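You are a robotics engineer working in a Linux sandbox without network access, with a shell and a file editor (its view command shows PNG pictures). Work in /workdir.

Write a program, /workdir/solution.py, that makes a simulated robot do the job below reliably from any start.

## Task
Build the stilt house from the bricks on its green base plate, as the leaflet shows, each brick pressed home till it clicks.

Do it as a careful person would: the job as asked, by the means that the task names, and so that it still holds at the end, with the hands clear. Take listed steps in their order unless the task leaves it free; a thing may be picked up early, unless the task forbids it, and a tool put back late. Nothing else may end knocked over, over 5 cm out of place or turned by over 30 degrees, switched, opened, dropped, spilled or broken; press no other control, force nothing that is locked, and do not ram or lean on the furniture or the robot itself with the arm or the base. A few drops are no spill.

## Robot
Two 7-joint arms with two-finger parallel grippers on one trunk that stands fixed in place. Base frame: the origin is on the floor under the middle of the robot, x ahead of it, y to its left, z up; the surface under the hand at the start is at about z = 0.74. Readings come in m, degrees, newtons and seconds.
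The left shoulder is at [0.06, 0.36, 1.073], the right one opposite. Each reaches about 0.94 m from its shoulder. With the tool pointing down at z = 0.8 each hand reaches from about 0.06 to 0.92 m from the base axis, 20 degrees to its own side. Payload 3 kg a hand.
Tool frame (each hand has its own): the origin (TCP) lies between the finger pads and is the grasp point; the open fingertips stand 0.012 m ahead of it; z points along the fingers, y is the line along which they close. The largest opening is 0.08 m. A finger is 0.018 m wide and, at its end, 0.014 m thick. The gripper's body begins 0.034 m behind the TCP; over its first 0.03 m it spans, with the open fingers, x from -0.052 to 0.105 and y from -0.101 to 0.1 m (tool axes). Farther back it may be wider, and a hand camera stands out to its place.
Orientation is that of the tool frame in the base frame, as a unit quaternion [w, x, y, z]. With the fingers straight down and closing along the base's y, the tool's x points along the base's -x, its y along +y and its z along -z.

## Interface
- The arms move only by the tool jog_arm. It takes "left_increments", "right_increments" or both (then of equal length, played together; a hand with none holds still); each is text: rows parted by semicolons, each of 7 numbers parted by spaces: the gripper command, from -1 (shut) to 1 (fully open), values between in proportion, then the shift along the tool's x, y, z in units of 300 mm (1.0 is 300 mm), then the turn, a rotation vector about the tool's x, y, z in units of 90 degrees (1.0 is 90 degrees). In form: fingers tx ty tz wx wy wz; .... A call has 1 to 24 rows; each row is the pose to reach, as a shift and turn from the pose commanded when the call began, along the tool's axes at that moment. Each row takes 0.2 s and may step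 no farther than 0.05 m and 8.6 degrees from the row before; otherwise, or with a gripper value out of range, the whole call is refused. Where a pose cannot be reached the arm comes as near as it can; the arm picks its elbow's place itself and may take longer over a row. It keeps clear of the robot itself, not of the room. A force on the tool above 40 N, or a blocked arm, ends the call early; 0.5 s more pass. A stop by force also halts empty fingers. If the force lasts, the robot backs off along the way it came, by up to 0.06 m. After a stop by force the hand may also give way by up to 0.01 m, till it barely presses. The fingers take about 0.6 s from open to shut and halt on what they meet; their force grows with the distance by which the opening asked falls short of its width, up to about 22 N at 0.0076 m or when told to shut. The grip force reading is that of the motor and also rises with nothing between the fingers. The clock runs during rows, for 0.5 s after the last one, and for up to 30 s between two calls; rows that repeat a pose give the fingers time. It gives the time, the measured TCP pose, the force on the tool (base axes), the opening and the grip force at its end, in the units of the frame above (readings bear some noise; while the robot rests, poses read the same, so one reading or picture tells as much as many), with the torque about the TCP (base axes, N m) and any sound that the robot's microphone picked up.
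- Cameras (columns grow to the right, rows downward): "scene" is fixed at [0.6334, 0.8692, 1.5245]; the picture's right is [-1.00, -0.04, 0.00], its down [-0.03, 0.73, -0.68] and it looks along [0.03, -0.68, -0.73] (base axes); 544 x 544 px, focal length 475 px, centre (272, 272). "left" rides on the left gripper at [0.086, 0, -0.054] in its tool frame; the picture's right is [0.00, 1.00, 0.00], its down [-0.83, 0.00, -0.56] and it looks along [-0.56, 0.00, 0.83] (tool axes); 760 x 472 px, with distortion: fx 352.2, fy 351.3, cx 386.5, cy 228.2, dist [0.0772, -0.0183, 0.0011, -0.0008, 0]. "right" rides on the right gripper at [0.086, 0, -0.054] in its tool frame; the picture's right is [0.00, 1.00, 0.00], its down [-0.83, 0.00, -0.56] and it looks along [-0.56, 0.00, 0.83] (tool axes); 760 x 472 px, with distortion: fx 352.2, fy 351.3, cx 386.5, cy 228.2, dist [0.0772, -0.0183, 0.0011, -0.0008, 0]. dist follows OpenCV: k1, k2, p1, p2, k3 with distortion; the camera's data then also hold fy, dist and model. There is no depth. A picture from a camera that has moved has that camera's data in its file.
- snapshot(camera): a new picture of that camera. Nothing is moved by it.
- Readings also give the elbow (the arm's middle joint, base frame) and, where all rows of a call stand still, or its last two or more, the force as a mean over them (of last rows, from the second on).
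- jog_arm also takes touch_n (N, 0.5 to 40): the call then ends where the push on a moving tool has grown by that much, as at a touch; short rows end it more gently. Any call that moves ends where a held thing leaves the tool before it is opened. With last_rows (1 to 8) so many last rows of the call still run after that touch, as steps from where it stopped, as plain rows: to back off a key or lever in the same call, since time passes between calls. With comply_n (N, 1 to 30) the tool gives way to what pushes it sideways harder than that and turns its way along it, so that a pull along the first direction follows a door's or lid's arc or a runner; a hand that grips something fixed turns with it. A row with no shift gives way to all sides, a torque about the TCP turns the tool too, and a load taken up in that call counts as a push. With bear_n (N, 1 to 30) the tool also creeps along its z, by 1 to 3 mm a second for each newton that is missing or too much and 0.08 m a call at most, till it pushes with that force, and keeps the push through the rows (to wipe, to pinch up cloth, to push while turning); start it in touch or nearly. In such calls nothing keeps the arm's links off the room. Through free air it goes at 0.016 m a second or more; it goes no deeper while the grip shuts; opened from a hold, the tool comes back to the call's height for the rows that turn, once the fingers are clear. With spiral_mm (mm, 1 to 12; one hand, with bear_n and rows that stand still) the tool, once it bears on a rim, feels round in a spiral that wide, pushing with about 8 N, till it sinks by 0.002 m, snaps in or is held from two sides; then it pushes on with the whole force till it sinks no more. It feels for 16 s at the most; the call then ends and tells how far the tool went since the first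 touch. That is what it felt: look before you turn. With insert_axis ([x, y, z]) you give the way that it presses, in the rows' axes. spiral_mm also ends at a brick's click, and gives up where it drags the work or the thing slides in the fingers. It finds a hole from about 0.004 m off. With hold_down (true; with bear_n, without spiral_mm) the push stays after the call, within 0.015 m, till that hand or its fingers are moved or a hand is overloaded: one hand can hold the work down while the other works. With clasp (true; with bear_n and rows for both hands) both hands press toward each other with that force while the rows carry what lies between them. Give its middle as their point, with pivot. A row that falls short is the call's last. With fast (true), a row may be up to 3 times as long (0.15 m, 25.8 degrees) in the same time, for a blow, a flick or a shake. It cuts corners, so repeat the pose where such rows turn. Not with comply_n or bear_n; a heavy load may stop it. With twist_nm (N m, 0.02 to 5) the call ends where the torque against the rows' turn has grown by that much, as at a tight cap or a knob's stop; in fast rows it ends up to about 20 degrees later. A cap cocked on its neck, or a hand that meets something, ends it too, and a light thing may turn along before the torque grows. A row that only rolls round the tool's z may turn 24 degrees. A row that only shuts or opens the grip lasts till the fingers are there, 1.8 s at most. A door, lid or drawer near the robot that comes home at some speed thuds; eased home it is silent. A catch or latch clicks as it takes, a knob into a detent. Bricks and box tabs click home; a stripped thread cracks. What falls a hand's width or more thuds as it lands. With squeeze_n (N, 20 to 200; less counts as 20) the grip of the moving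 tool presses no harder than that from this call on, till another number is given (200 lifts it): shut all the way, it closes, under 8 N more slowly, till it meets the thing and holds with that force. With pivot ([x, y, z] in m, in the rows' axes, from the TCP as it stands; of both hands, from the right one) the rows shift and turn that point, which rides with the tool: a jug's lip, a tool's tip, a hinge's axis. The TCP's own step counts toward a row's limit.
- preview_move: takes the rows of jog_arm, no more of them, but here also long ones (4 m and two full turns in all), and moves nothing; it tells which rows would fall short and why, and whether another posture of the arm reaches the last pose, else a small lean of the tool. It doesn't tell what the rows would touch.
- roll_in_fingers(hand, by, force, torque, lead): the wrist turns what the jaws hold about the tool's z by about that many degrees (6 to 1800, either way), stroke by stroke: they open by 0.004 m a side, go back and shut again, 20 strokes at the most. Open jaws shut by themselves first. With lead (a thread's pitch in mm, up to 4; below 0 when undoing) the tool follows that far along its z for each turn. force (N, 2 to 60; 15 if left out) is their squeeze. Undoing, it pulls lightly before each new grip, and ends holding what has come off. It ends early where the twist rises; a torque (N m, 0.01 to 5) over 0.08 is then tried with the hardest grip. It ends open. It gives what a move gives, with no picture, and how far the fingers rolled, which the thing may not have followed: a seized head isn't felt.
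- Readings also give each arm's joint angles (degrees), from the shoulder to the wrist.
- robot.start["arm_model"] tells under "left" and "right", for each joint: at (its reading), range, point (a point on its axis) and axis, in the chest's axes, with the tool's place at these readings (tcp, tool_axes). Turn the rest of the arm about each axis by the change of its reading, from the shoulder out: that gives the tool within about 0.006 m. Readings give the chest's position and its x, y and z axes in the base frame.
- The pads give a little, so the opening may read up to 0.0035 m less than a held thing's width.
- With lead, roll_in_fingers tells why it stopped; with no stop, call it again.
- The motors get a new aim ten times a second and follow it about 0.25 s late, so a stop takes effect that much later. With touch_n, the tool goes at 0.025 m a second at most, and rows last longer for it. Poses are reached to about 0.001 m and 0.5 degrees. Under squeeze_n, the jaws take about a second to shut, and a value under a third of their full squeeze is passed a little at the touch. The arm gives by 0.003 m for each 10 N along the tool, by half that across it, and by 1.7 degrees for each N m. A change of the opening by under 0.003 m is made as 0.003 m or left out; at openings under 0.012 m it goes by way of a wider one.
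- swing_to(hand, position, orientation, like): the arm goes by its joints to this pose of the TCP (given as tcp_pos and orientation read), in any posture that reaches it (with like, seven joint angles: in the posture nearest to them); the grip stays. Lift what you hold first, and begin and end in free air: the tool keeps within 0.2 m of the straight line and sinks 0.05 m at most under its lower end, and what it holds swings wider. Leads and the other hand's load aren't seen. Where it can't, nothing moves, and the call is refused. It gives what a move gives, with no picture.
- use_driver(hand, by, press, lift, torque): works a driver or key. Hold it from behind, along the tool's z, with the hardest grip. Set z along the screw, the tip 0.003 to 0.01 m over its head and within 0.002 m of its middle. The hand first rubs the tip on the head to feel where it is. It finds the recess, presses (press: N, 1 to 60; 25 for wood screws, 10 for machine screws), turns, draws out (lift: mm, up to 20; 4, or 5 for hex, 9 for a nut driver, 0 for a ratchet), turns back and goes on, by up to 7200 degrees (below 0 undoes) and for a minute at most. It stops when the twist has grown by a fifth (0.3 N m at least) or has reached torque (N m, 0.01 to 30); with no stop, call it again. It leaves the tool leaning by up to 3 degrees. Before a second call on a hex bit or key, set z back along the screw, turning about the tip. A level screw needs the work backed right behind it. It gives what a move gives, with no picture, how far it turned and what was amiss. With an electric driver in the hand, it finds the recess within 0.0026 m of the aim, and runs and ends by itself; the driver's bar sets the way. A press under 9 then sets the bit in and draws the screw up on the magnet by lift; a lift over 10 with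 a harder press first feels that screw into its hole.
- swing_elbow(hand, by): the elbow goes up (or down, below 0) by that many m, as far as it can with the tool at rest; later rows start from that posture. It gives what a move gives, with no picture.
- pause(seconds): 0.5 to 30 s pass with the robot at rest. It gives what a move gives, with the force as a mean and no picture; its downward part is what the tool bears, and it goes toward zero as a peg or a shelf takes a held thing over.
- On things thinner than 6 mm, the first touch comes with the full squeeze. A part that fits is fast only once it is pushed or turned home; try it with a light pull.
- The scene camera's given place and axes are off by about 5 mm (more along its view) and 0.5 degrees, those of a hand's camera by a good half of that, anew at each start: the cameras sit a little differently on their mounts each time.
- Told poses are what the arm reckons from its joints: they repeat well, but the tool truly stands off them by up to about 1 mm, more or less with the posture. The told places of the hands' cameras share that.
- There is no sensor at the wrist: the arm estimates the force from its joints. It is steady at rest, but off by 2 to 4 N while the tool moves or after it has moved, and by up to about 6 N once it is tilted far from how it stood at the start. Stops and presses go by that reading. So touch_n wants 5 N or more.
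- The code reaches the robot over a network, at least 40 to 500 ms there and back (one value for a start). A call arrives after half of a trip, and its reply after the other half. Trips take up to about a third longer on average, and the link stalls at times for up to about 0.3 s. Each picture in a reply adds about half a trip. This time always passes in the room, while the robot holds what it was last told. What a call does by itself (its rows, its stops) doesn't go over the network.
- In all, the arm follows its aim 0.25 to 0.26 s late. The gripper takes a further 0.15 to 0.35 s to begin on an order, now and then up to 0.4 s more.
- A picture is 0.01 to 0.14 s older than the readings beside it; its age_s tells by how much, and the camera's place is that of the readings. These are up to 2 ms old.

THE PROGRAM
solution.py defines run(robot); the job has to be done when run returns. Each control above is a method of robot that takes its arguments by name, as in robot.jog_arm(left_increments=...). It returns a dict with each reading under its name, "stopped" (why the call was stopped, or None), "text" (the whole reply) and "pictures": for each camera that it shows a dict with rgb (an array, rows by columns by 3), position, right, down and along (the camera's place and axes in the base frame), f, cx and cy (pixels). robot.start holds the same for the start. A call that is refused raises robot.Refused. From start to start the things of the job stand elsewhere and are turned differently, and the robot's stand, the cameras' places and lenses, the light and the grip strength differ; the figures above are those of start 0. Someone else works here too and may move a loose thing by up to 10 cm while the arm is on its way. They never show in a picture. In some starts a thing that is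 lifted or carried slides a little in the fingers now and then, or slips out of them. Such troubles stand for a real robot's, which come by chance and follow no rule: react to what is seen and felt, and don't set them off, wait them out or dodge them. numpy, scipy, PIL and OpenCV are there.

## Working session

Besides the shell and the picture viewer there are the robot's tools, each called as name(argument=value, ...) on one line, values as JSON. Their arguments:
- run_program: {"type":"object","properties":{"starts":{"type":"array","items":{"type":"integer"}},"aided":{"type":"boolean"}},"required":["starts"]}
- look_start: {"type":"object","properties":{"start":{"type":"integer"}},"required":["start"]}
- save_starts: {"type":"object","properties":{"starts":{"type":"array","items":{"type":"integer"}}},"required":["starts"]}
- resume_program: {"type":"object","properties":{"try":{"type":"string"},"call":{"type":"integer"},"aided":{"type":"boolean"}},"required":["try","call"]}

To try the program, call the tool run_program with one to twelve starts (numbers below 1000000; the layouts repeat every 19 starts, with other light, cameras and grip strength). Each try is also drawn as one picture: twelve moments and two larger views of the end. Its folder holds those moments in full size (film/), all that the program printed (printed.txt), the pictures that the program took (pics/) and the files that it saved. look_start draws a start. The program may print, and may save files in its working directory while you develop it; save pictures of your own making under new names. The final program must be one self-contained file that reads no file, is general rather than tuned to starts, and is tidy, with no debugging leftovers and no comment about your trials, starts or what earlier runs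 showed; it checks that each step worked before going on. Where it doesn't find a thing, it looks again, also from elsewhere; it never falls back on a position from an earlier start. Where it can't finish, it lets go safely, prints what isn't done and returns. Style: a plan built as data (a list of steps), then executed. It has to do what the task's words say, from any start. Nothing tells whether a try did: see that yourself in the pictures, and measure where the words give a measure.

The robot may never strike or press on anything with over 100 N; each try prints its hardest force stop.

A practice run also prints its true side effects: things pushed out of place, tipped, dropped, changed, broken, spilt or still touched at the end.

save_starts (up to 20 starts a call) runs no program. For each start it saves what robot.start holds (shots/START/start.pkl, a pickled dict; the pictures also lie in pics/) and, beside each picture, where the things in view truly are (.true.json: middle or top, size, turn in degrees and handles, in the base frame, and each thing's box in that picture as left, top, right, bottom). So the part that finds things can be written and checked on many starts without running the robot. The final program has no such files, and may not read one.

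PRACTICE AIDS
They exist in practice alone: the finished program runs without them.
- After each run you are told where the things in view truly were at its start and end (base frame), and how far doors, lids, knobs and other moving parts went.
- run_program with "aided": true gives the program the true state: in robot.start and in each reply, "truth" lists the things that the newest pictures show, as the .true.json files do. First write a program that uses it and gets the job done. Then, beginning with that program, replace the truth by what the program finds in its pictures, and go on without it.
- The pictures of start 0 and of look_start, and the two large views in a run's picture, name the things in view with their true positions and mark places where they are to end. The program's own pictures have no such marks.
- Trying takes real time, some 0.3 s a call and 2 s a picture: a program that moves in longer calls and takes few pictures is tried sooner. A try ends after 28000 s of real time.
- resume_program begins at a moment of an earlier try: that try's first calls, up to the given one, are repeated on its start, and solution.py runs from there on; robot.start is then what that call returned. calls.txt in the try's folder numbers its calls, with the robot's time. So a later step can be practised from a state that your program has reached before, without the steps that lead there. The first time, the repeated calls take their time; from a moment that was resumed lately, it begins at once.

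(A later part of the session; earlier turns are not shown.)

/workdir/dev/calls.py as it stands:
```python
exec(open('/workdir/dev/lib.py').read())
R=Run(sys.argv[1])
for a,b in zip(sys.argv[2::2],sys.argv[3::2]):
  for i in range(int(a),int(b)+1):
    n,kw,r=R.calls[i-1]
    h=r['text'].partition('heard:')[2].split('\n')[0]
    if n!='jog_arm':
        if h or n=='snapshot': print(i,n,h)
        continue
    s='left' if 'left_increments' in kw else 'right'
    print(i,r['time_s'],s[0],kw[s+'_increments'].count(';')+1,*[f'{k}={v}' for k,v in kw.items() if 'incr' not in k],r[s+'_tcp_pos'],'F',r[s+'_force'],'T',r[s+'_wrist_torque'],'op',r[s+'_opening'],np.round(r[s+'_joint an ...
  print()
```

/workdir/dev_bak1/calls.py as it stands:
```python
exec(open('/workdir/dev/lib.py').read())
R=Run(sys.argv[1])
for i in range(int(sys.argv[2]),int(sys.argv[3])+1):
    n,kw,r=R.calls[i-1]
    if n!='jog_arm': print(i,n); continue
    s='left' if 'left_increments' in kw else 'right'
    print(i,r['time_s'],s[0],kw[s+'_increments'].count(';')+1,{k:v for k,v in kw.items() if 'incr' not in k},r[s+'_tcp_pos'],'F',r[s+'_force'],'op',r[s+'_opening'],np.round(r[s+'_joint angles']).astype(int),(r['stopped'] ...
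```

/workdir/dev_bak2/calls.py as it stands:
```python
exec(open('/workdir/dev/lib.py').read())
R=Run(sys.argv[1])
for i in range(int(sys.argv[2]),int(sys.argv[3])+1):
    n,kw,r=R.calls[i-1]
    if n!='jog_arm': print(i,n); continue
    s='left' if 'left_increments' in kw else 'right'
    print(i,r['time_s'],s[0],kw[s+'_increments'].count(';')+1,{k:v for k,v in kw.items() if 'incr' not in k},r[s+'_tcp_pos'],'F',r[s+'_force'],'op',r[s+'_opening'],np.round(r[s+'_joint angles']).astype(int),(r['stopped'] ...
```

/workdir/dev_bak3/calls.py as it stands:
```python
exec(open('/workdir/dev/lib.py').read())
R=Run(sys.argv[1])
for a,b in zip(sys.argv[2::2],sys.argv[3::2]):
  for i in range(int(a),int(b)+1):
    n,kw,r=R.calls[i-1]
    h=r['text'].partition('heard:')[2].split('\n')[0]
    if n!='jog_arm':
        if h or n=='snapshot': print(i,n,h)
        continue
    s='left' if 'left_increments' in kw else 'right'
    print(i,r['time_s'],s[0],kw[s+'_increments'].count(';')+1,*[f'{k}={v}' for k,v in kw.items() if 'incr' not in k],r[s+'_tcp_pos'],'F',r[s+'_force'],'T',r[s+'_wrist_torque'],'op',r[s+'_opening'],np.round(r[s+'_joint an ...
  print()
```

View /workdir/runs/021_start78/film.png

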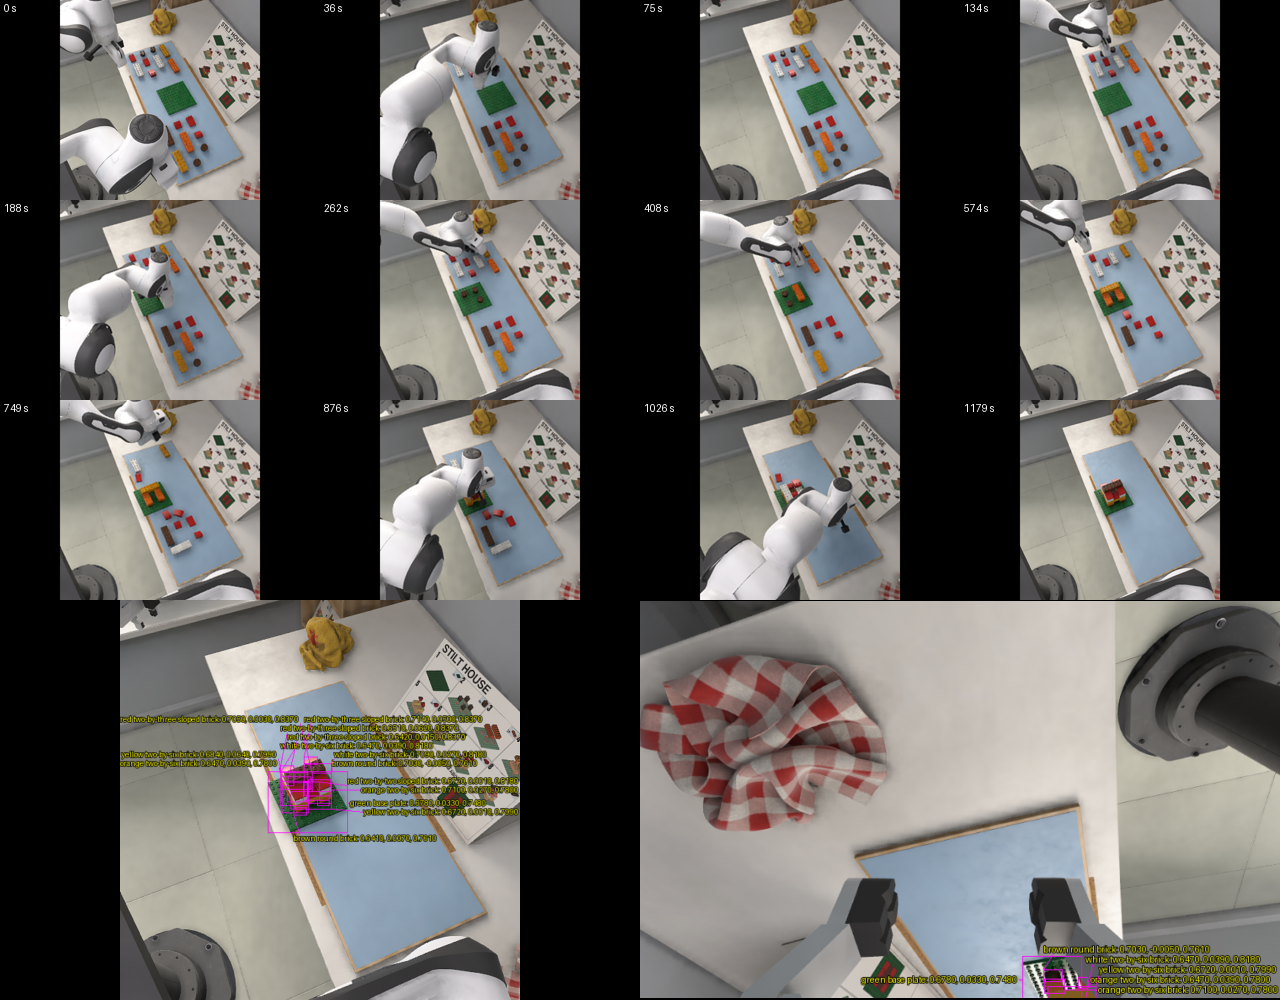

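```bash
cd /workdir && ls dev && wc -l dev/*.py && grep dragF runs/021*/log.txt | head -80
```

```text
10_geom.py
20_parts.py
30_vision.py
40_find.py
45_scene.py
50_arm.py
60_plan.py
70_build.py
base0.py
build.sh
calls.py
digest.sh
held.py
lib.py
mkresume.py
presses.py
show.py
story.py
sub.py
x_common.py
x_dev.py
x_drop.py
x_exp1.py
x_exp2.py
x_resume.py
    95 dev/10_geom.py
   206 dev/20_parts.py
   141 dev/30_vision.py
   200 dev/40_find.py
   199 dev/45_scene.py
   187 dev/50_arm.py
   312 dev/60_plan.py
   399 dev/70_build.py
    28 dev/base0.py
    12 dev/calls.py
    11 dev/held.py
    49 dev/lib.py
    10 dev/mkresume.py
     9 dev/presses.py
     6 dev/show.py
    22 dev/story.py
     8 dev/sub.py
    10 dev/x_common.py
    78 dev/x_dev.py
    22 dev/x_drop.py
    53 dev/x_exp1.py
    24 dev/x_exp2.py
    19 dev/x_resume.py
  2100 total
runs/021_start60/log.txt:  45  119.7   dragF [(2.3, 0.7808), (2.9, 0.7807)]
runs/021_start60/log.txt: 222  462.2   dragF [(1.4, 0.7936), (2.7, 0.793)]
runs/021_start60/log.txt: 298  607.9   dragF [(1.9, 0.7938), (1.8, 0.7931)]
runs/021_start63/log.txt:  46  111.0   dragF [(-0.2, 0.7736), (-0.3, 0.7738), (3.1, 0.7735), (4.4, 0.7736)]
runs/021_start63/log.txt: 212  405.8   dragF [(-0.6, 0.7863), (-0.7, 0.7851), (-0.4, 0.7854), (0.7, 0.7852)]
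runs/021_start63/log.txt: 303  568.9   dragF [(0.2, 0.7862), (-0.7, 0.7854), (0.7, 0.7854), (1.7, 0.7852)]
runs/021_start63/log.txt: 423  763.9   dragF [(-0.9, 0.7861), (-0.1, 0.7862)]
runs/021_start67/log.txt:  44  109.4   dragF [(1.3, 0.7719), (2.8, 0.772), (2.2, 0.772)]
runs/021_start67/log.txt: 213  409.0   dragF [(0.9, 0.7836), (3.1, 0.7831), (3.3, 0.7829), (4.4, 0.783), (4.5, 0.7832)]
runs/021_start67/log.txt: 288  548.2   dragF [(1.4, 0.7849), (0.6, 0.7839), (2.0, 0.7851)]
runs/021_start67/log.txt: 299  570.5   dragF [(0.9, 0.7846), (2.7, 0.7844), (4.6, 0.7843)]
runs/021_start68/log.txt:  44  106.7   dragF [(-0.6, 0.775), (0.3, 0.7747)]
runs/021_start69/log.txt:  45  104.3   dragF [(2.8, 0.7829), (1.2, 0.7828), (3.2, 0.7827), (4.4, 0.783)]
runs/021_start69/log.txt:  78  165.8   dragF [(1.1, 0.783), (3.6, 0.7828)]
runs/021_start69/log.txt: 216  411.5   dragF [(1.4, 0.7954), (1.6, 0.7945), (3.0, 0.7945), (2.7, 0.7946)]
runs/021_start69/log.txt: 289  539.5   dragF [(1.5, 0.7957), (1.3, 0.7949), (2.9, 0.7944), (4.8, 0.7945)]
runs/021_start73/log.txt:  48  116.7   dragF [(0.2, 0.7705), (1.7, 0.7704), (2.8, 0.7702), (3.4, 0.7703)]
runs/021_start73/log.txt: 215  393.6   dragF [(-0.4, 0.7833), (-0.7, 0.7827)]
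runs/021_start73/log.txt: 227  417.7   dragF [(0.1, 0.7834), (1.3, 0.7829), (2.5, 0.7828), (2.2, 0.7826)]
runs/021_start73/log.txt: 299  547.1   dragF [(-0.1, 0.7832), (2.2, 0.7832), (3.2, 0.783), (3.5, 0.783), (5.2, 0.7828)]
runs/021_start73/log.txt: 309  569.3   dragF [(1.6, 0.783), (4.3, 0.7852)]
runs/021_start73/log.txt: 332  622.2   dragF [(-0.3, 0.7832), (-0.3, 0.7826), (0.3, 0.7825)]
runs/021_start73/log.txt: 343  643.7   dragF [(-0.2, 0.7837), (1.9, 0.7833), (2.2, 0.7828)]
runs/021_start73/log.txt: 483  849.3   dragF [(0.8, 0.7833), (2.8, 0.7832)]
runs/021_start75/log.txt: 501  775.0   dragF [(-0.1, 0.7818), (2.1, 0.7817), (3.8, 0.7815)]
runs/021_start78/log.txt:  49  120.6   dragF [(1.2, 0.7662), (2.4, 0.7658), (2.5, 0.7658)]
runs/021_start78/log.txt: 226  415.1   dragF [(2.0, 0.7795), (2.2, 0.779), (3.7, 0.7791)]
runs/021_start78/log.txt: 239  442.6   dragF [(0.3, 0.7794), (1.7, 0.7787), (3.2, 0.7786), (2.0, 0.7782), (5.4, 0.778)]
runs/021_start78/log.txt: 332  625.1   dragF [(2.0, 0.7796), (4.1, 0.7803), (0.8, 0.7784), (0.2, 0.7778)]
runs/021_start78/log.txt: 368  714.9   dragF [(1.2, 0.78), (0.7, 0.7793), (2.8, 0.7784), (4.9, 0.7785), (4.0, 0.7784), (5.5, 0.7783)]
runs/021_start78/log.txt: 393  772.1   dragF [(1.0, 0.7787), (2.5, 0.7785), (2.6, 0.7783), (4.1, 0.7782), (4.2, 0.7783)]
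runs/021_start88/log.txt:  45   99.1   dragF [(1.0, 0.7811), (3.5, 0.7809), (4.1, 0.7813), (4.2, 0.7808)]
runs/021_start88/log.txt: 195  348.3   dragF [(0.9, 0.7939), (0.7, 0.7926), (2.1, 0.7925), (5.1, 0.7924)]
runs/021_start88/log.txt: 277  487.1   dragF [(0.6, 0.7944), (1.8, 0.7936), (3.9, 0.793), (1.3, 0.7926)]
```

```bash
cd /workdir && cat dev/70_build.py
```

```text
# ---------------------------------------------------------------- doing it

APPROACH = 0.03             # height from which the hand goes straight down, feeling its way
LINED_UP = 0.0058           # heights of a held brick over its seat: just over the studs,
ENTERED = 0.0039            # with their tips inside it,
SET_ON = 0.0022             # lightly pressed on them,
HOME = 0.0017               # and as good as home
DRAG_FORCE = 6
PARKED_POSTURE = [-24, 6, 0, 121, 0, 52, -84]
LOOKOUTS = [(0.25, -0.04), (-0.25, -0.02), (0, -0.08), (-0.3, 0.06), (-0.3, -0.12),
            (0.3, -0.12), (0.3, 0.06), (0, 0.1), (0.15, -0.03), (-0.15, -0.03)]
SLIDES = [shift(x, 0, z) @ turn(y=pitch) for x, z, pitch in
          box(np.arange(-12, 13) * 0.001, np.arange(-2, 4) * 0.002, range(-9, 10, 3))]


def fit_held(view, part, tool, in_hand):
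    """The pose of a brick between the fingers, where it may have slid; None if it isn't seen.
    A short brick's pitch shows only faintly, so a small one is not believed."""
    near = tool @ in_hand
    slid = view.search(part.alone, near, inverse(in_hand) @ np.array(SLIDES) @ in_hand)
    free = view.fit(part.alone, slid, [0.003] * 3 + [3] * 3)
    spread = [0.002, 0.002, 0.001, 0.5, 0.8 if part.form == "block" else 0.12, 2]
    fit = best_of(view.fit(part.alone, pose, spread) for pose in (near, shift(*(free.pose - near)[:3, 3]) @ near))
    if free.support > fit.support + 0.04 and abs(free.pose[:3, 0] @ near[:3, 2]) * part.half[0] > 0.0012:
        fit = free
    rounding = 0 if part.form == "block" else 0.0003    # of its edges makes it look farther off
    return shift(*rounding * tool[:3, 0]) @ fit.pose if fit.support > 0.55 else None


class Builder:
    def __init__(self, robot):
        self.robot, self.scene = robot, Scene()
        self.arms = [Arm(robot, side) for side in ("left", "right")]
        self.lost = []          # the kinds of brick that the last search didn't find
        self.unheard = []       # and those that look home but weren't heard to click

    # ---- getting about

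    def cruise(self, arm, goal):
        """Goes to a pose, over whatever stands in the way."""
        terrain, shape = Terrain(self.scene, 0.02), arm.shape()
        slack = min(0.03, arm.slack(arm.pose), arm.slack(goal)) - 1e-6
        poses = [arm.pose] + [arm.drawn_in(pose, slack) for pose in arm.between(arm.pose, goal, 0.03)]
        least = [pose[2, 3] + 0.014 - terrain.headroom(apply(pose, shape)) for pose in poses]
        least = maximum_filter1d(least, 3)
        arch = np.minimum(np.maximum.accumulate(least), np.maximum.accumulate(least[::-1])[::-1])
        arm.go(*[shift(z=max(0, z - pose[2, 3])) @ pose for pose, z in zip(poses, arch)], goal)

    def park(self, arm):
        """Takes an arm out of the way, and its elbow back on top if it has strayed to the side."""
        berth = level(0.57, 0.59 * arm.outward, TABLE_HEIGHT + 0.26, -60 * arm.outward) @ DOWN
        if np.abs(arm.miss(berth)).max() > 0.02:
            self.cruise(arm, berth)
        if arm.twist > 35:
            arm.take_posture(PARKED_POSTURE)

    def travel(self, arm, goal):
        self.park(self.arms[arm is self.arms[0]])
        if arm.twist > 70:
            self.park(arm)
        self.cruise(arm, goal)

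    def look_at(self, point, arm=None, height=0.21, yaw=0, lean=0):
        """A picture of a point from above, or from as near to there as the arm may go."""
        arm = arm or min(self.arms, key=lambda arm: np.linalg.norm(point - arm.shoulder))
        arm.asked_opening = 0 if arm.load else FULL_OPENING
        azimuth, terrain = arm.azimuth(shift(*point)), Terrain(self.scene, 0.02)
        pose = level(*point, azimuth / 2 + yaw) @ turn(x=lean) @ DOWN @ shift(0.05, 0, -height)
        for _ in range(40):
            if terrain.headroom(apply(pose, arm.shape())) < 0.03:
                pose = shift(*-0.008 * heading(azimuth), 0.004) @ pose
            pose = arm.drawn_in(pose, 0.04)
        self.travel(arm, pose)
        view = arm.look()
        if arm.load:
            view.blockers.append((arm.load.part, arm.pose @ arm.load.pose))
        return view

    # ---- finding things

    def find_plate(self):
        at_start = (arm.view(self.robot.start["pictures"][arm.side]) for arm in self.arms
                    if arm.reply is self.robot.start)
        around = (self.look_at(np.array([x, y, TABLE_HEIGHT]), height=0.26)
                  for x in (0.7, 0.58) for y in (0.15, 0.45, -0.15, -0.45))
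        for view in itertools.chain(at_start, around):
            pose = self.scene.find_plate(view)
            if pose is not None:
                return self.scene.start_from(pose)
        raise Setback("the base plate wasn't found")

    def calibrate(self, arm):
        """Finds how the camera sits on the hand, from the plate as seen from several sides."""
        house, sightings = self.scene.house, []
        for yaw, lean in [(-70, 0), (0, 22), (0, -22), (70, 0), (-50, 0), (20, 18), (-20, -18), (50, 0)] * 2:
            view = self.look_at(house.middle, arm, 0.18, yaw, lean)
            pose = self.scene.find_plate(view)
            if pose is None:
                continue
            if gap(pose, house.pose) > 0.02:
                sightings = []
            house.pose = pose
            sightings = sightings[-3:] + [(view.told, inverse(view.pose) @ pose)]
            if len(sightings) == 4:
                correction, pose, error = hand_eye(sightings, pose)
                if error < 0.001:
                    arm.correction = correction
                    return self.scene.start_from(pose)
        raise Setback(f"the {arm.side} camera doesn't see the plate well")

    def survey(self, point, arm=None, height=0.21, yaw=0, fallen=True):
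        """Brings what lies round a point up to date.  A brick that seems to have fallen over
        counts only if it is also seen from another side."""
        scene, known = self.scene, list(self.scene.loose)
        scene.update(self.look_at(point, arm, height, yaw), fallen)
        for brick in [brick for brick in scene.loose if brick not in known]:
            views = (self.look_at(brick.middle, arm, 0.16, other) for other in (-45, 45))
            if not (scene.stands_flat(brick.pose) or any(brick in scene.update(view) for view in views)):
                scene.loose = [other for other in scene.loose if other is not brick]

    def search(self, near=None, fallen=True):
        """Looks for the bricks that are missing: round a place first, then all over the ground."""
        scene = self.scene
        looks = [] if near is None else [(near, yaw) for yaw in (80, -80)]
        looks += [(apply(scene.frame, [x, y, 0]), 0) for x, y in LOOKOUTS]
        looks += [(scene.house.middle + [0.06, -0.06 * side, 0], 90 * side) for side in (1, -1)]
        for point, yaw in looks:
            if scene.missing():
                self.survey(point, yaw=yaw, fallen=fallen)
        self.lost = scene.missing()

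    def prepare(self):
        """Finds the plate, how the cameras sit, and the bricks."""
        for tries_left in (2, 1, 0):
            try:
                self.find_plate()
                for arm in self.arms:
                    self.calibrate(arm)
                self.search(fallen=False)
                return self.scene.set_area_round_kit()
            except Setback:
                if not tries_left:
                    raise

    def make_sure(self, move, view):
        """Checks in a fresh picture that the thing is where it was, with nothing in the way."""
        thing, expected, known = move.thing, move.thing.pose, set(self.scene.loose)
        seen = self.scene.update(view)
        there = self.scene.follow_house(view) if thing is self.scene.house else thing in seen
        if not there or gap(thing.pose, expected) > self.scene.doubt(expected):
            raise Setback(f"the {thing.part.name} is not where it was")
        blockers = Terrain(self.scene, 0, thing).in_the_way(move.swept[0], clearance=-0.002)
        if blockers is None or set(blockers) - known:
            raise Setback(f"something has come in the way of the {thing.part.name}")

    def sight(self, arm, brick, seat):
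        """Sees the brick between the fingers and the house in one picture.  Returns how far the
        brick's studs are to the side of their places, and how high it is over its seat."""
        view, part = arm.look(), brick.part
        pose = fit_held(view, part, arm.pose, brick.pose)
        if pose is None:
            raise Setback(f"the {part.name} sits badly in the fingers")
        brick.pose = inverse(arm.pose) @ pose
        if not self.scene.follow_house(view, [(part, pose)]):
            raise Setback("the house is not where it was")
        off = apply(inverse(self.scene.house.pose @ seat) @ pose, part.bulk) - part.bulk
        return np.linalg.norm(off[part.bulk[:, 2] < 0.004, :2], axis=1).max(), off[:, 2].mean()

    # ---- moving loose things

    def take(self, move):
        arm, brick, hold = move.arm, move.thing, move.hold
        opening = opening_for(brick.part, hold)
        if (brick.pose @ hold)[2, 0] < -0.05:       # the camera would look along the table
            view = self.look_at(brick.middle, arm, height=0.13)
        else:
            arm.asked_opening = opening
            self.travel(arm, shift(z=APPROACH) @ brick.pose @ hold)
            view = arm.look()
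        self.make_sure(move, view)
        arm.asked_opening, tool = opening, brick.pose @ hold
        if np.abs(arm.miss(shift(z=APPROACH) @ tool)).max() > 0.01:
            self.cruise(arm, shift(z=APPROACH) @ tool)
        arm.go(shift(z=0.022) @ tool, tool, touch_n=9)
        arm.settle(tool, 0.001)
        arm.grip(0)
        self.scene.loose.remove(brick)
        if abs(arm.opening + 0.015 - opening) > (0.015 if move.action == "turn" else 0.004):
            raise Setback(f"the fingers missed the {brick.part.name}")
        arm.load = Thing(brick.part, inverse(hold))
        self.rock_loose(arm)

    def rock_loose(self, arm):
        """Rocks a held brick that may be wedged between studs, so that it won't lift the house."""
        start, pose = arm.pose, arm.pose @ arm.load.pose
        points = apply(pose, arm.load.part.bulk)
        if (self.scene.over_plate(pose[:3, 3]) and lean_of(pose) < 20
                and Terrain(self.scene, 0).in_the_way(points, clearance=0.014) is None):
            arm.move(*[start @ shift(z=GRIP_HEIGHT - 0.004) @ turn(x=roll) @ shift(z=-GRIP_HEIGHT)
                       for roll in (7, -7, 0)])

    def put_down(self, arm, goal, anyway=False):
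        """Lowers the held brick by feel and lets it go; `anyway` also where it touches early."""
        brick, tool = arm.load, goal @ inverse(arm.load.pose)
        self.travel(arm, shift(z=APPROACH) @ tool)
        if arm.move(shift(z=0.008) @ tool, touch_n=7):
            arm.move(shift(z=0.0005) @ tool, step=0.003, touch_n=7)
        early = arm.pose[2, 3] - tool[2, 3]
        if early > 0.012 and not anyway:
            raise Setback(f"something is under the {brick.part.name}")
        self.let_go(arm, 0.015 if lean_of(goal) < 4 else 0.03)
        brick.pose = goal
        if lean_of(goal) < 4 and early < 0.005 and not anyway:
            self.scene.loose.append(brick)
        else:
            arm.move(shift(z=0.1) @ arm.pose)
            self.survey(brick.middle, arm, height=0.17)

    @staticmethod
    def let_go(arm, wider=0.015):
        arm.load = None
        arm.grip(arm.opening + wider)
        arm.move(shift(z=APPROACH) @ arm.pose)

    def drag(self, move):
        """Slides a thing over the ground under the light push of a fingertip."""
        arm, thing = move.arm, move.thing
        self.make_sure(move, self.look_at(thing.middle, arm))
        arm.asked_opening, tool = 0, thing.pose @ move.hold
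        self.travel(arm, shift(z=0.008) @ tool)
        push = arm.force[2] + DRAG_FORCE
        if arm.move(shift(z=-0.008) @ tool, step=0.002, touch_n=6):
            raise Setback(f"the fingertip missed the {thing.part.name}")
        legs = int(gap(move.goal, thing.pose) / 0.03) + 1
        leg = shift(*(move.goal - thing.pose)[:2, 3] / legs)
        for _ in range(legs):
            start = shift(z=np.clip((arm.force[2] - push) / 6000, -0.001, 0.003)) @ arm.pose
            if not arm.move(start, leg @ start, step=0.005, touch_n=14):
                break
            thing.pose = leg @ thing.pose
        arm.move(shift(z=APPROACH) @ arm.pose)
        self.survey(thing.middle, arm)

    # ---- building

    @staticmethod
    def press(arm, seat, limit):
        """Presses straight down, step by step, till a little past the click; then eases off.
        The arm gives outward under the load, so it aims a little inward."""
        start = aim = arm.pose
        inward = -0.2 * heading(arm.azimuth(start))
        for _ in range(18):
            had_clicked, height = arm.clicked, arm.pose[2, 3] - seat[2, 3] - GRIP_HEIGHT
            longest = 0.0015 if had_clicked or height < 0.001 else 0.0035
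            depth = np.clip((limit - arm.force[2]) / 4000, 0.0012, longest)
            target = shift(*inward * depth, arm.pose[2, 3] - start[2, 3] - depth) @ start
            aim = aim @ inverse(arm.pose) @ target
            if not arm.jog(arm.between(arm.pose, target, 0.0015)):
                return
            if had_clicked or arm.force[2] > limit or height < -0.003:
                break
        arm.move(arm.pose @ inverse(aim) @ arm.pose, step=0.005)

    def set_on(self, arm, seat):
        """Sets the held brick on its studs and presses it down."""
        house, brick = self.scene.house, arm.load

        def over(height):
            tool = shift(z=height) @ house.pose @ seat @ inverse(brick.pose)
            if not arm.reaches(tool, reserve=0.4):
                raise Setback("the house is out of reach")
            return tool

        arm.clicked, aside = False, 1.0
        for attempt in range(10):
            if aside > 0.004:
                self.travel(arm, over(APPROACH))
                aside, _ = self.sight(arm, brick, seat)
                continue
            if arm.pose[2, 3] > over(0.02)[2, 3]:
                arm.go(over(APPROACH))
            if arm.move(over(LINED_UP), touch_n=9):
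                arm.settle(over(LINED_UP), 0.00035)
                arm.move(shift(z=over(SET_ON)[2, 3] - arm.pose[2, 3]) @ arm.pose, step=0.0012, touch_n=9)
            aside, height = (0, 0) if arm.clicked else self.sight(arm, brick, seat)
            if height < LINED_UP and aside < (0.0013 if height < ENTERED else 0.0006 + 0.00006 * attempt):
                self.press(arm, house.pose @ seat, limit=31 if attempt < 4 else 35)
                if arm.clicked or self.sight(arm, brick, seat)[1] < HOME:
                    return
            arm.go(shift(z=0.007) @ arm.pose)
        raise Setback(f"the {brick.part.name} doesn't go down on its studs")

    def stands_proud(self, arm, part, seat):
        """Whether a brick that was just let go is seen to stand over its seat."""
        try:
            return self.sight(arm, Thing(part, inverse(arm.pose) @ self.scene.house.pose @ seat), seat)[1] > HOME
        except Setback:
            return False

    def attach(self, arm, seat):
        """Presses the held brick home and lets go.  Takes a new grip and presses again if it
        wasn't heard to click, or doesn't look home."""
        house, part = self.scene.house, arm.load.part
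        hold = inverse(arm.load.pose)
        self.set_on(arm, seat)
        self.let_go(arm)
        if self.stands_proud(arm, part, seat) or not arm.clicked:
            heard, arm.clicked = arm.clicked, False
            if arm.move(shift(z=0.004) @ house.pose @ seat @ hold, touch_n=9):
                arm.grip(0)
                self.press(arm, shift(z=0.004) @ house.pose @ seat, limit=35)
            self.let_go(arm)
            if not (heard or arm.clicked):
                if self.stands_proud(arm, part, seat):
                    raise Setback(f"the {part.name} doesn't click home")
                self.unheard.append(part)
        house.parts.append((part, seat))

    def make(self, move):
        if move.action == "drag":
            return self.drag(move)
        seat = inverse(self.scene.house.pose) @ move.goal
        self.take(move)
        if move.action == "attach":
            return self.attach(move.arm, seat)
        return self.put_down(move.arm, move.goal)

    def recover(self, arm):
        """Looks at where the trouble was, and empties the hand."""
        place = np.r_[arm.pose[:2, 3], self.scene.ground]
        if arm.load:
            self.rock_loose(arm)
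            arm.move(shift(z=APPROACH) @ arm.pose)
        else:
            self.let_go(arm, 0 if arm.asked_opening else 0.015)
        self.survey(place, arm, fallen=not arm.load)
        self.unload(arm)
        self.search(place)

    def unload(self, arm):
        if arm.load:
            move = Planner(self.scene, self.arms).put_down(arm)
            if not move or move.blockers:
                raise Setback(f"there is no room for the {arm.load.part.name}")
            self.put_down(arm, move.goal, anyway=True)

    def carry_out(self, step):
        """Makes one move after another till the step's brick is on the house."""
        scene, built = self.scene, len(self.scene.house.parts)
        failures, move = [], None
        for _ in range(30):
            try:
                if move:
                    self.recover(move.arm)
                if len(scene.missing()) > len(self.lost):
                    self.search()
                move = Planner(scene, self.arms, step, failures).next_move() or self.second_thoughts(step)
                if move is None or len(failures) > 8:
                    return False
                self.make(move)
                move = None
            except Setback as setback:
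                print(f"Looking again: {setback}.")
                failures += [move] if move else []
            if len(scene.house.parts) > built:
                return True
        return False

    def second_thoughts(self, step):
        """The next move, after a fresh look at everything."""
        for x, y in LOOKOUTS[:3]:
            self.survey(apply(self.scene.frame, [x, y, 0]))
        self.search()
        return Planner(self.scene, self.arms, step, last_resort=True).next_move()

    def withdraw(self):
        """Leaves both hands empty and clear of the work."""
        for action, arm in itertools.product((self.unload, self.park) * 2, self.arms):
            try:
                action(arm)
            except Setback as setback:
                print(f"While withdrawing, {setback}.")


def run(robot):
    builder, to_do = Builder(robot), list(PLAN)
    try:
        builder.prepare()
        while to_do and builder.carry_out(to_do[0]):
            to_do.pop(0)
    except Setback as setback:
        print(f"Giving up: {setback}.")
    builder.withdraw()
    for step in to_do:
        print(f"Not done: {step}.")
    for part in builder.unheard:
        print(f"Not sure: a {part.name} looks home, but wasn't heard to click.")
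    if not to_do:
        print("The stilt house is built.")
```

```bash
cd /workdir && python3 dev/calls.py 021_start67 280 290; echo; python3 dev/calls.py 021_start73 207 214 301 308 323 331; grep -n -i "hardest" -r runs/021_start*/ --include=*.txt | head -20
```

```text
280 snapshot 
281 536.6 l 9 [0.9053, 0.2635, 0.7927] F [1.3, -1.2, 1.2] T [0.24, 0.13, 0.07] op 0.0   
282 538.8 l 8 touch_n=6 [0.906, 0.2635, 0.7849] F [1.5, -1.2, 1.4] T [0.21, 0.31, 0.04] op 0.0  stopped in row 8 (left hand): the force on the tool changed by as much 
283 541.0 l 7 touch_n=14 [0.8791, 0.2716, 0.7839] F [0.9, -1.1, 0.6] T [0.29, 0.33, 0.14] op 0.0   
284 542.4 l 7 touch_n=14 [0.8765, 0.2711, 0.7851] F [0.5, -1.2, 2.0] T [0.13, 0.14, -0.09] op 0.0101  stopped in row 3 (left hand): the force on the tool passed its limit a 
285 543.5 l 1 [0.877, 0.2725, 0.8155] F [-0.5, -1.5, 0.3] T [0.19, -0.31, 0.09] op 0.0   
286 546.9 l 8 [0.8132, 0.2752, 0.9663] F [0.3, -0.8, 0.5] T [0.02, 0.01, 0.06] op 0.0799   
288 snapshot 
289 552.0 l 3 [0.8144, 0.276, 0.9667] F [0.4, -0.9, 0.5] T [-0.06, 0.04, 0.04] op 0.0799   


208 snapshot 
209 383.6 l 9 [0.8677, 0.1195, 0.7921] F [0.5, 0.5, -0.5] T [-0.02, 0.01, 0.13] op 0.0   
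210 386.0 l 9 touch_n=6 [0.8688, 0.1198, 0.7833] F [0.1, 0.8, -0.4] T [-0.14, -0.11, 0.09] op 0.0  stopped in row 8 (left hand): the force on the tool changed by as much 
211 387.9 l 6 touch_n=14 [0.8559, 0.1209, 0.7827] F [1.2, 0.5, -0.7] T [-0.21, 0.09, 0.14] op 0.0  stopped in row 6 (left hand): the force on the tool passed its limit a 
212 388.9 l 1 [0.8551, 0.1213, 0.8127] F [0.5, 1.3, -0.3] T [-0.23, -0.1, 0.1] op 0.0   
213 392.4 l 8 [0.786, 0.137, 0.9653] F [-0.4, 0.6, -0.5] T [-0.1, -0.13, -0.14] op 0.0799   

302 snapshot 
303 559.9 l 9 [0.8965, 0.2419, 0.7918] F [0.2, 0.8, 0.7] T [-0.21, -0.06, 0.1] op 0.0   
304 562.2 l 9 touch_n=6 [0.8974, 0.242, 0.783] F [1.7, 1.0, 1.6] T [0.05, 0.13, 0.0] op 0.0  stopped in row 8 (left hand): the force on the tool changed by as much 
305 563.8 l 6 touch_n=14 [0.8856, 0.2424, 0.7852] F [1.2, 2.5, 4.3] T [-0.31, 0.21, 0.03] op 0.0095  stopped in row 5 (left hand): the force on the tool passed its limit a 
306 564.8 l 1 [0.8855, 0.2431, 0.8124] F [-0.3, 0.4, 0.2] T [0.02, -0.05, 0.15] op 0.0   
307 568.1 l 8 [0.8091, 0.2503, 0.9652] F [-0.7, 1.2, -0.1] T [-0.09, -0.13, 0.07] op 0.0799   

323 602.8 l 15 [0.8526, 0.2433, 0.8752] F [-0.5, 1.3, -0.5] T [-0.15, -0.06, -0.07] op 0.0   
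324 606.3 l 14 [0.8933, 0.2386, 0.7906] F [0.3, 1.1, 0.1] T [-0.21, -0.09, 0.11] op 0.0   
325 608.5 l 8 touch_n=6 [0.8929, 0.2389, 0.7832] F [0.3, 1.6, -0.3] T [-0.3, 0.03, -0.04] op 0.0  stopped in row 8 (left hand): the force on the tool changed by as much 
326 610.4 l 6 touch_n=14 [0.8706, 0.2393, 0.7826] F [0.3, 2.2, -0.3] T [-0.25, -0.16, -0.03] op 0.0   
327 612.1 l 6 touch_n=14 [0.8584, 0.2393, 0.7825] F [0.1, 1.9, 0.3] T [-0.2, 0.0, 0.06] op 0.0  stopped in row 6 (left hand): the force on the tool passed its limit a 
328 613.0 l 1 [0.8585, 0.2391, 0.8117] F [0.9, 2.1, 0.8] T [-0.32, 0.11, 0.08] op 0.0   
329 617.5 l 15 [0.8336, 0.242, 0.8914] F [0.4, 2.3, 0.4] T [-0.27, -0.04, -0.03] op 0.0797   
330 621.0 l 14 [0.8088, 0.2441, 0.965] F [-0.6, 1.1, 0.2] T [-0.15, -0.1, 0.17] op 0.0797   
```

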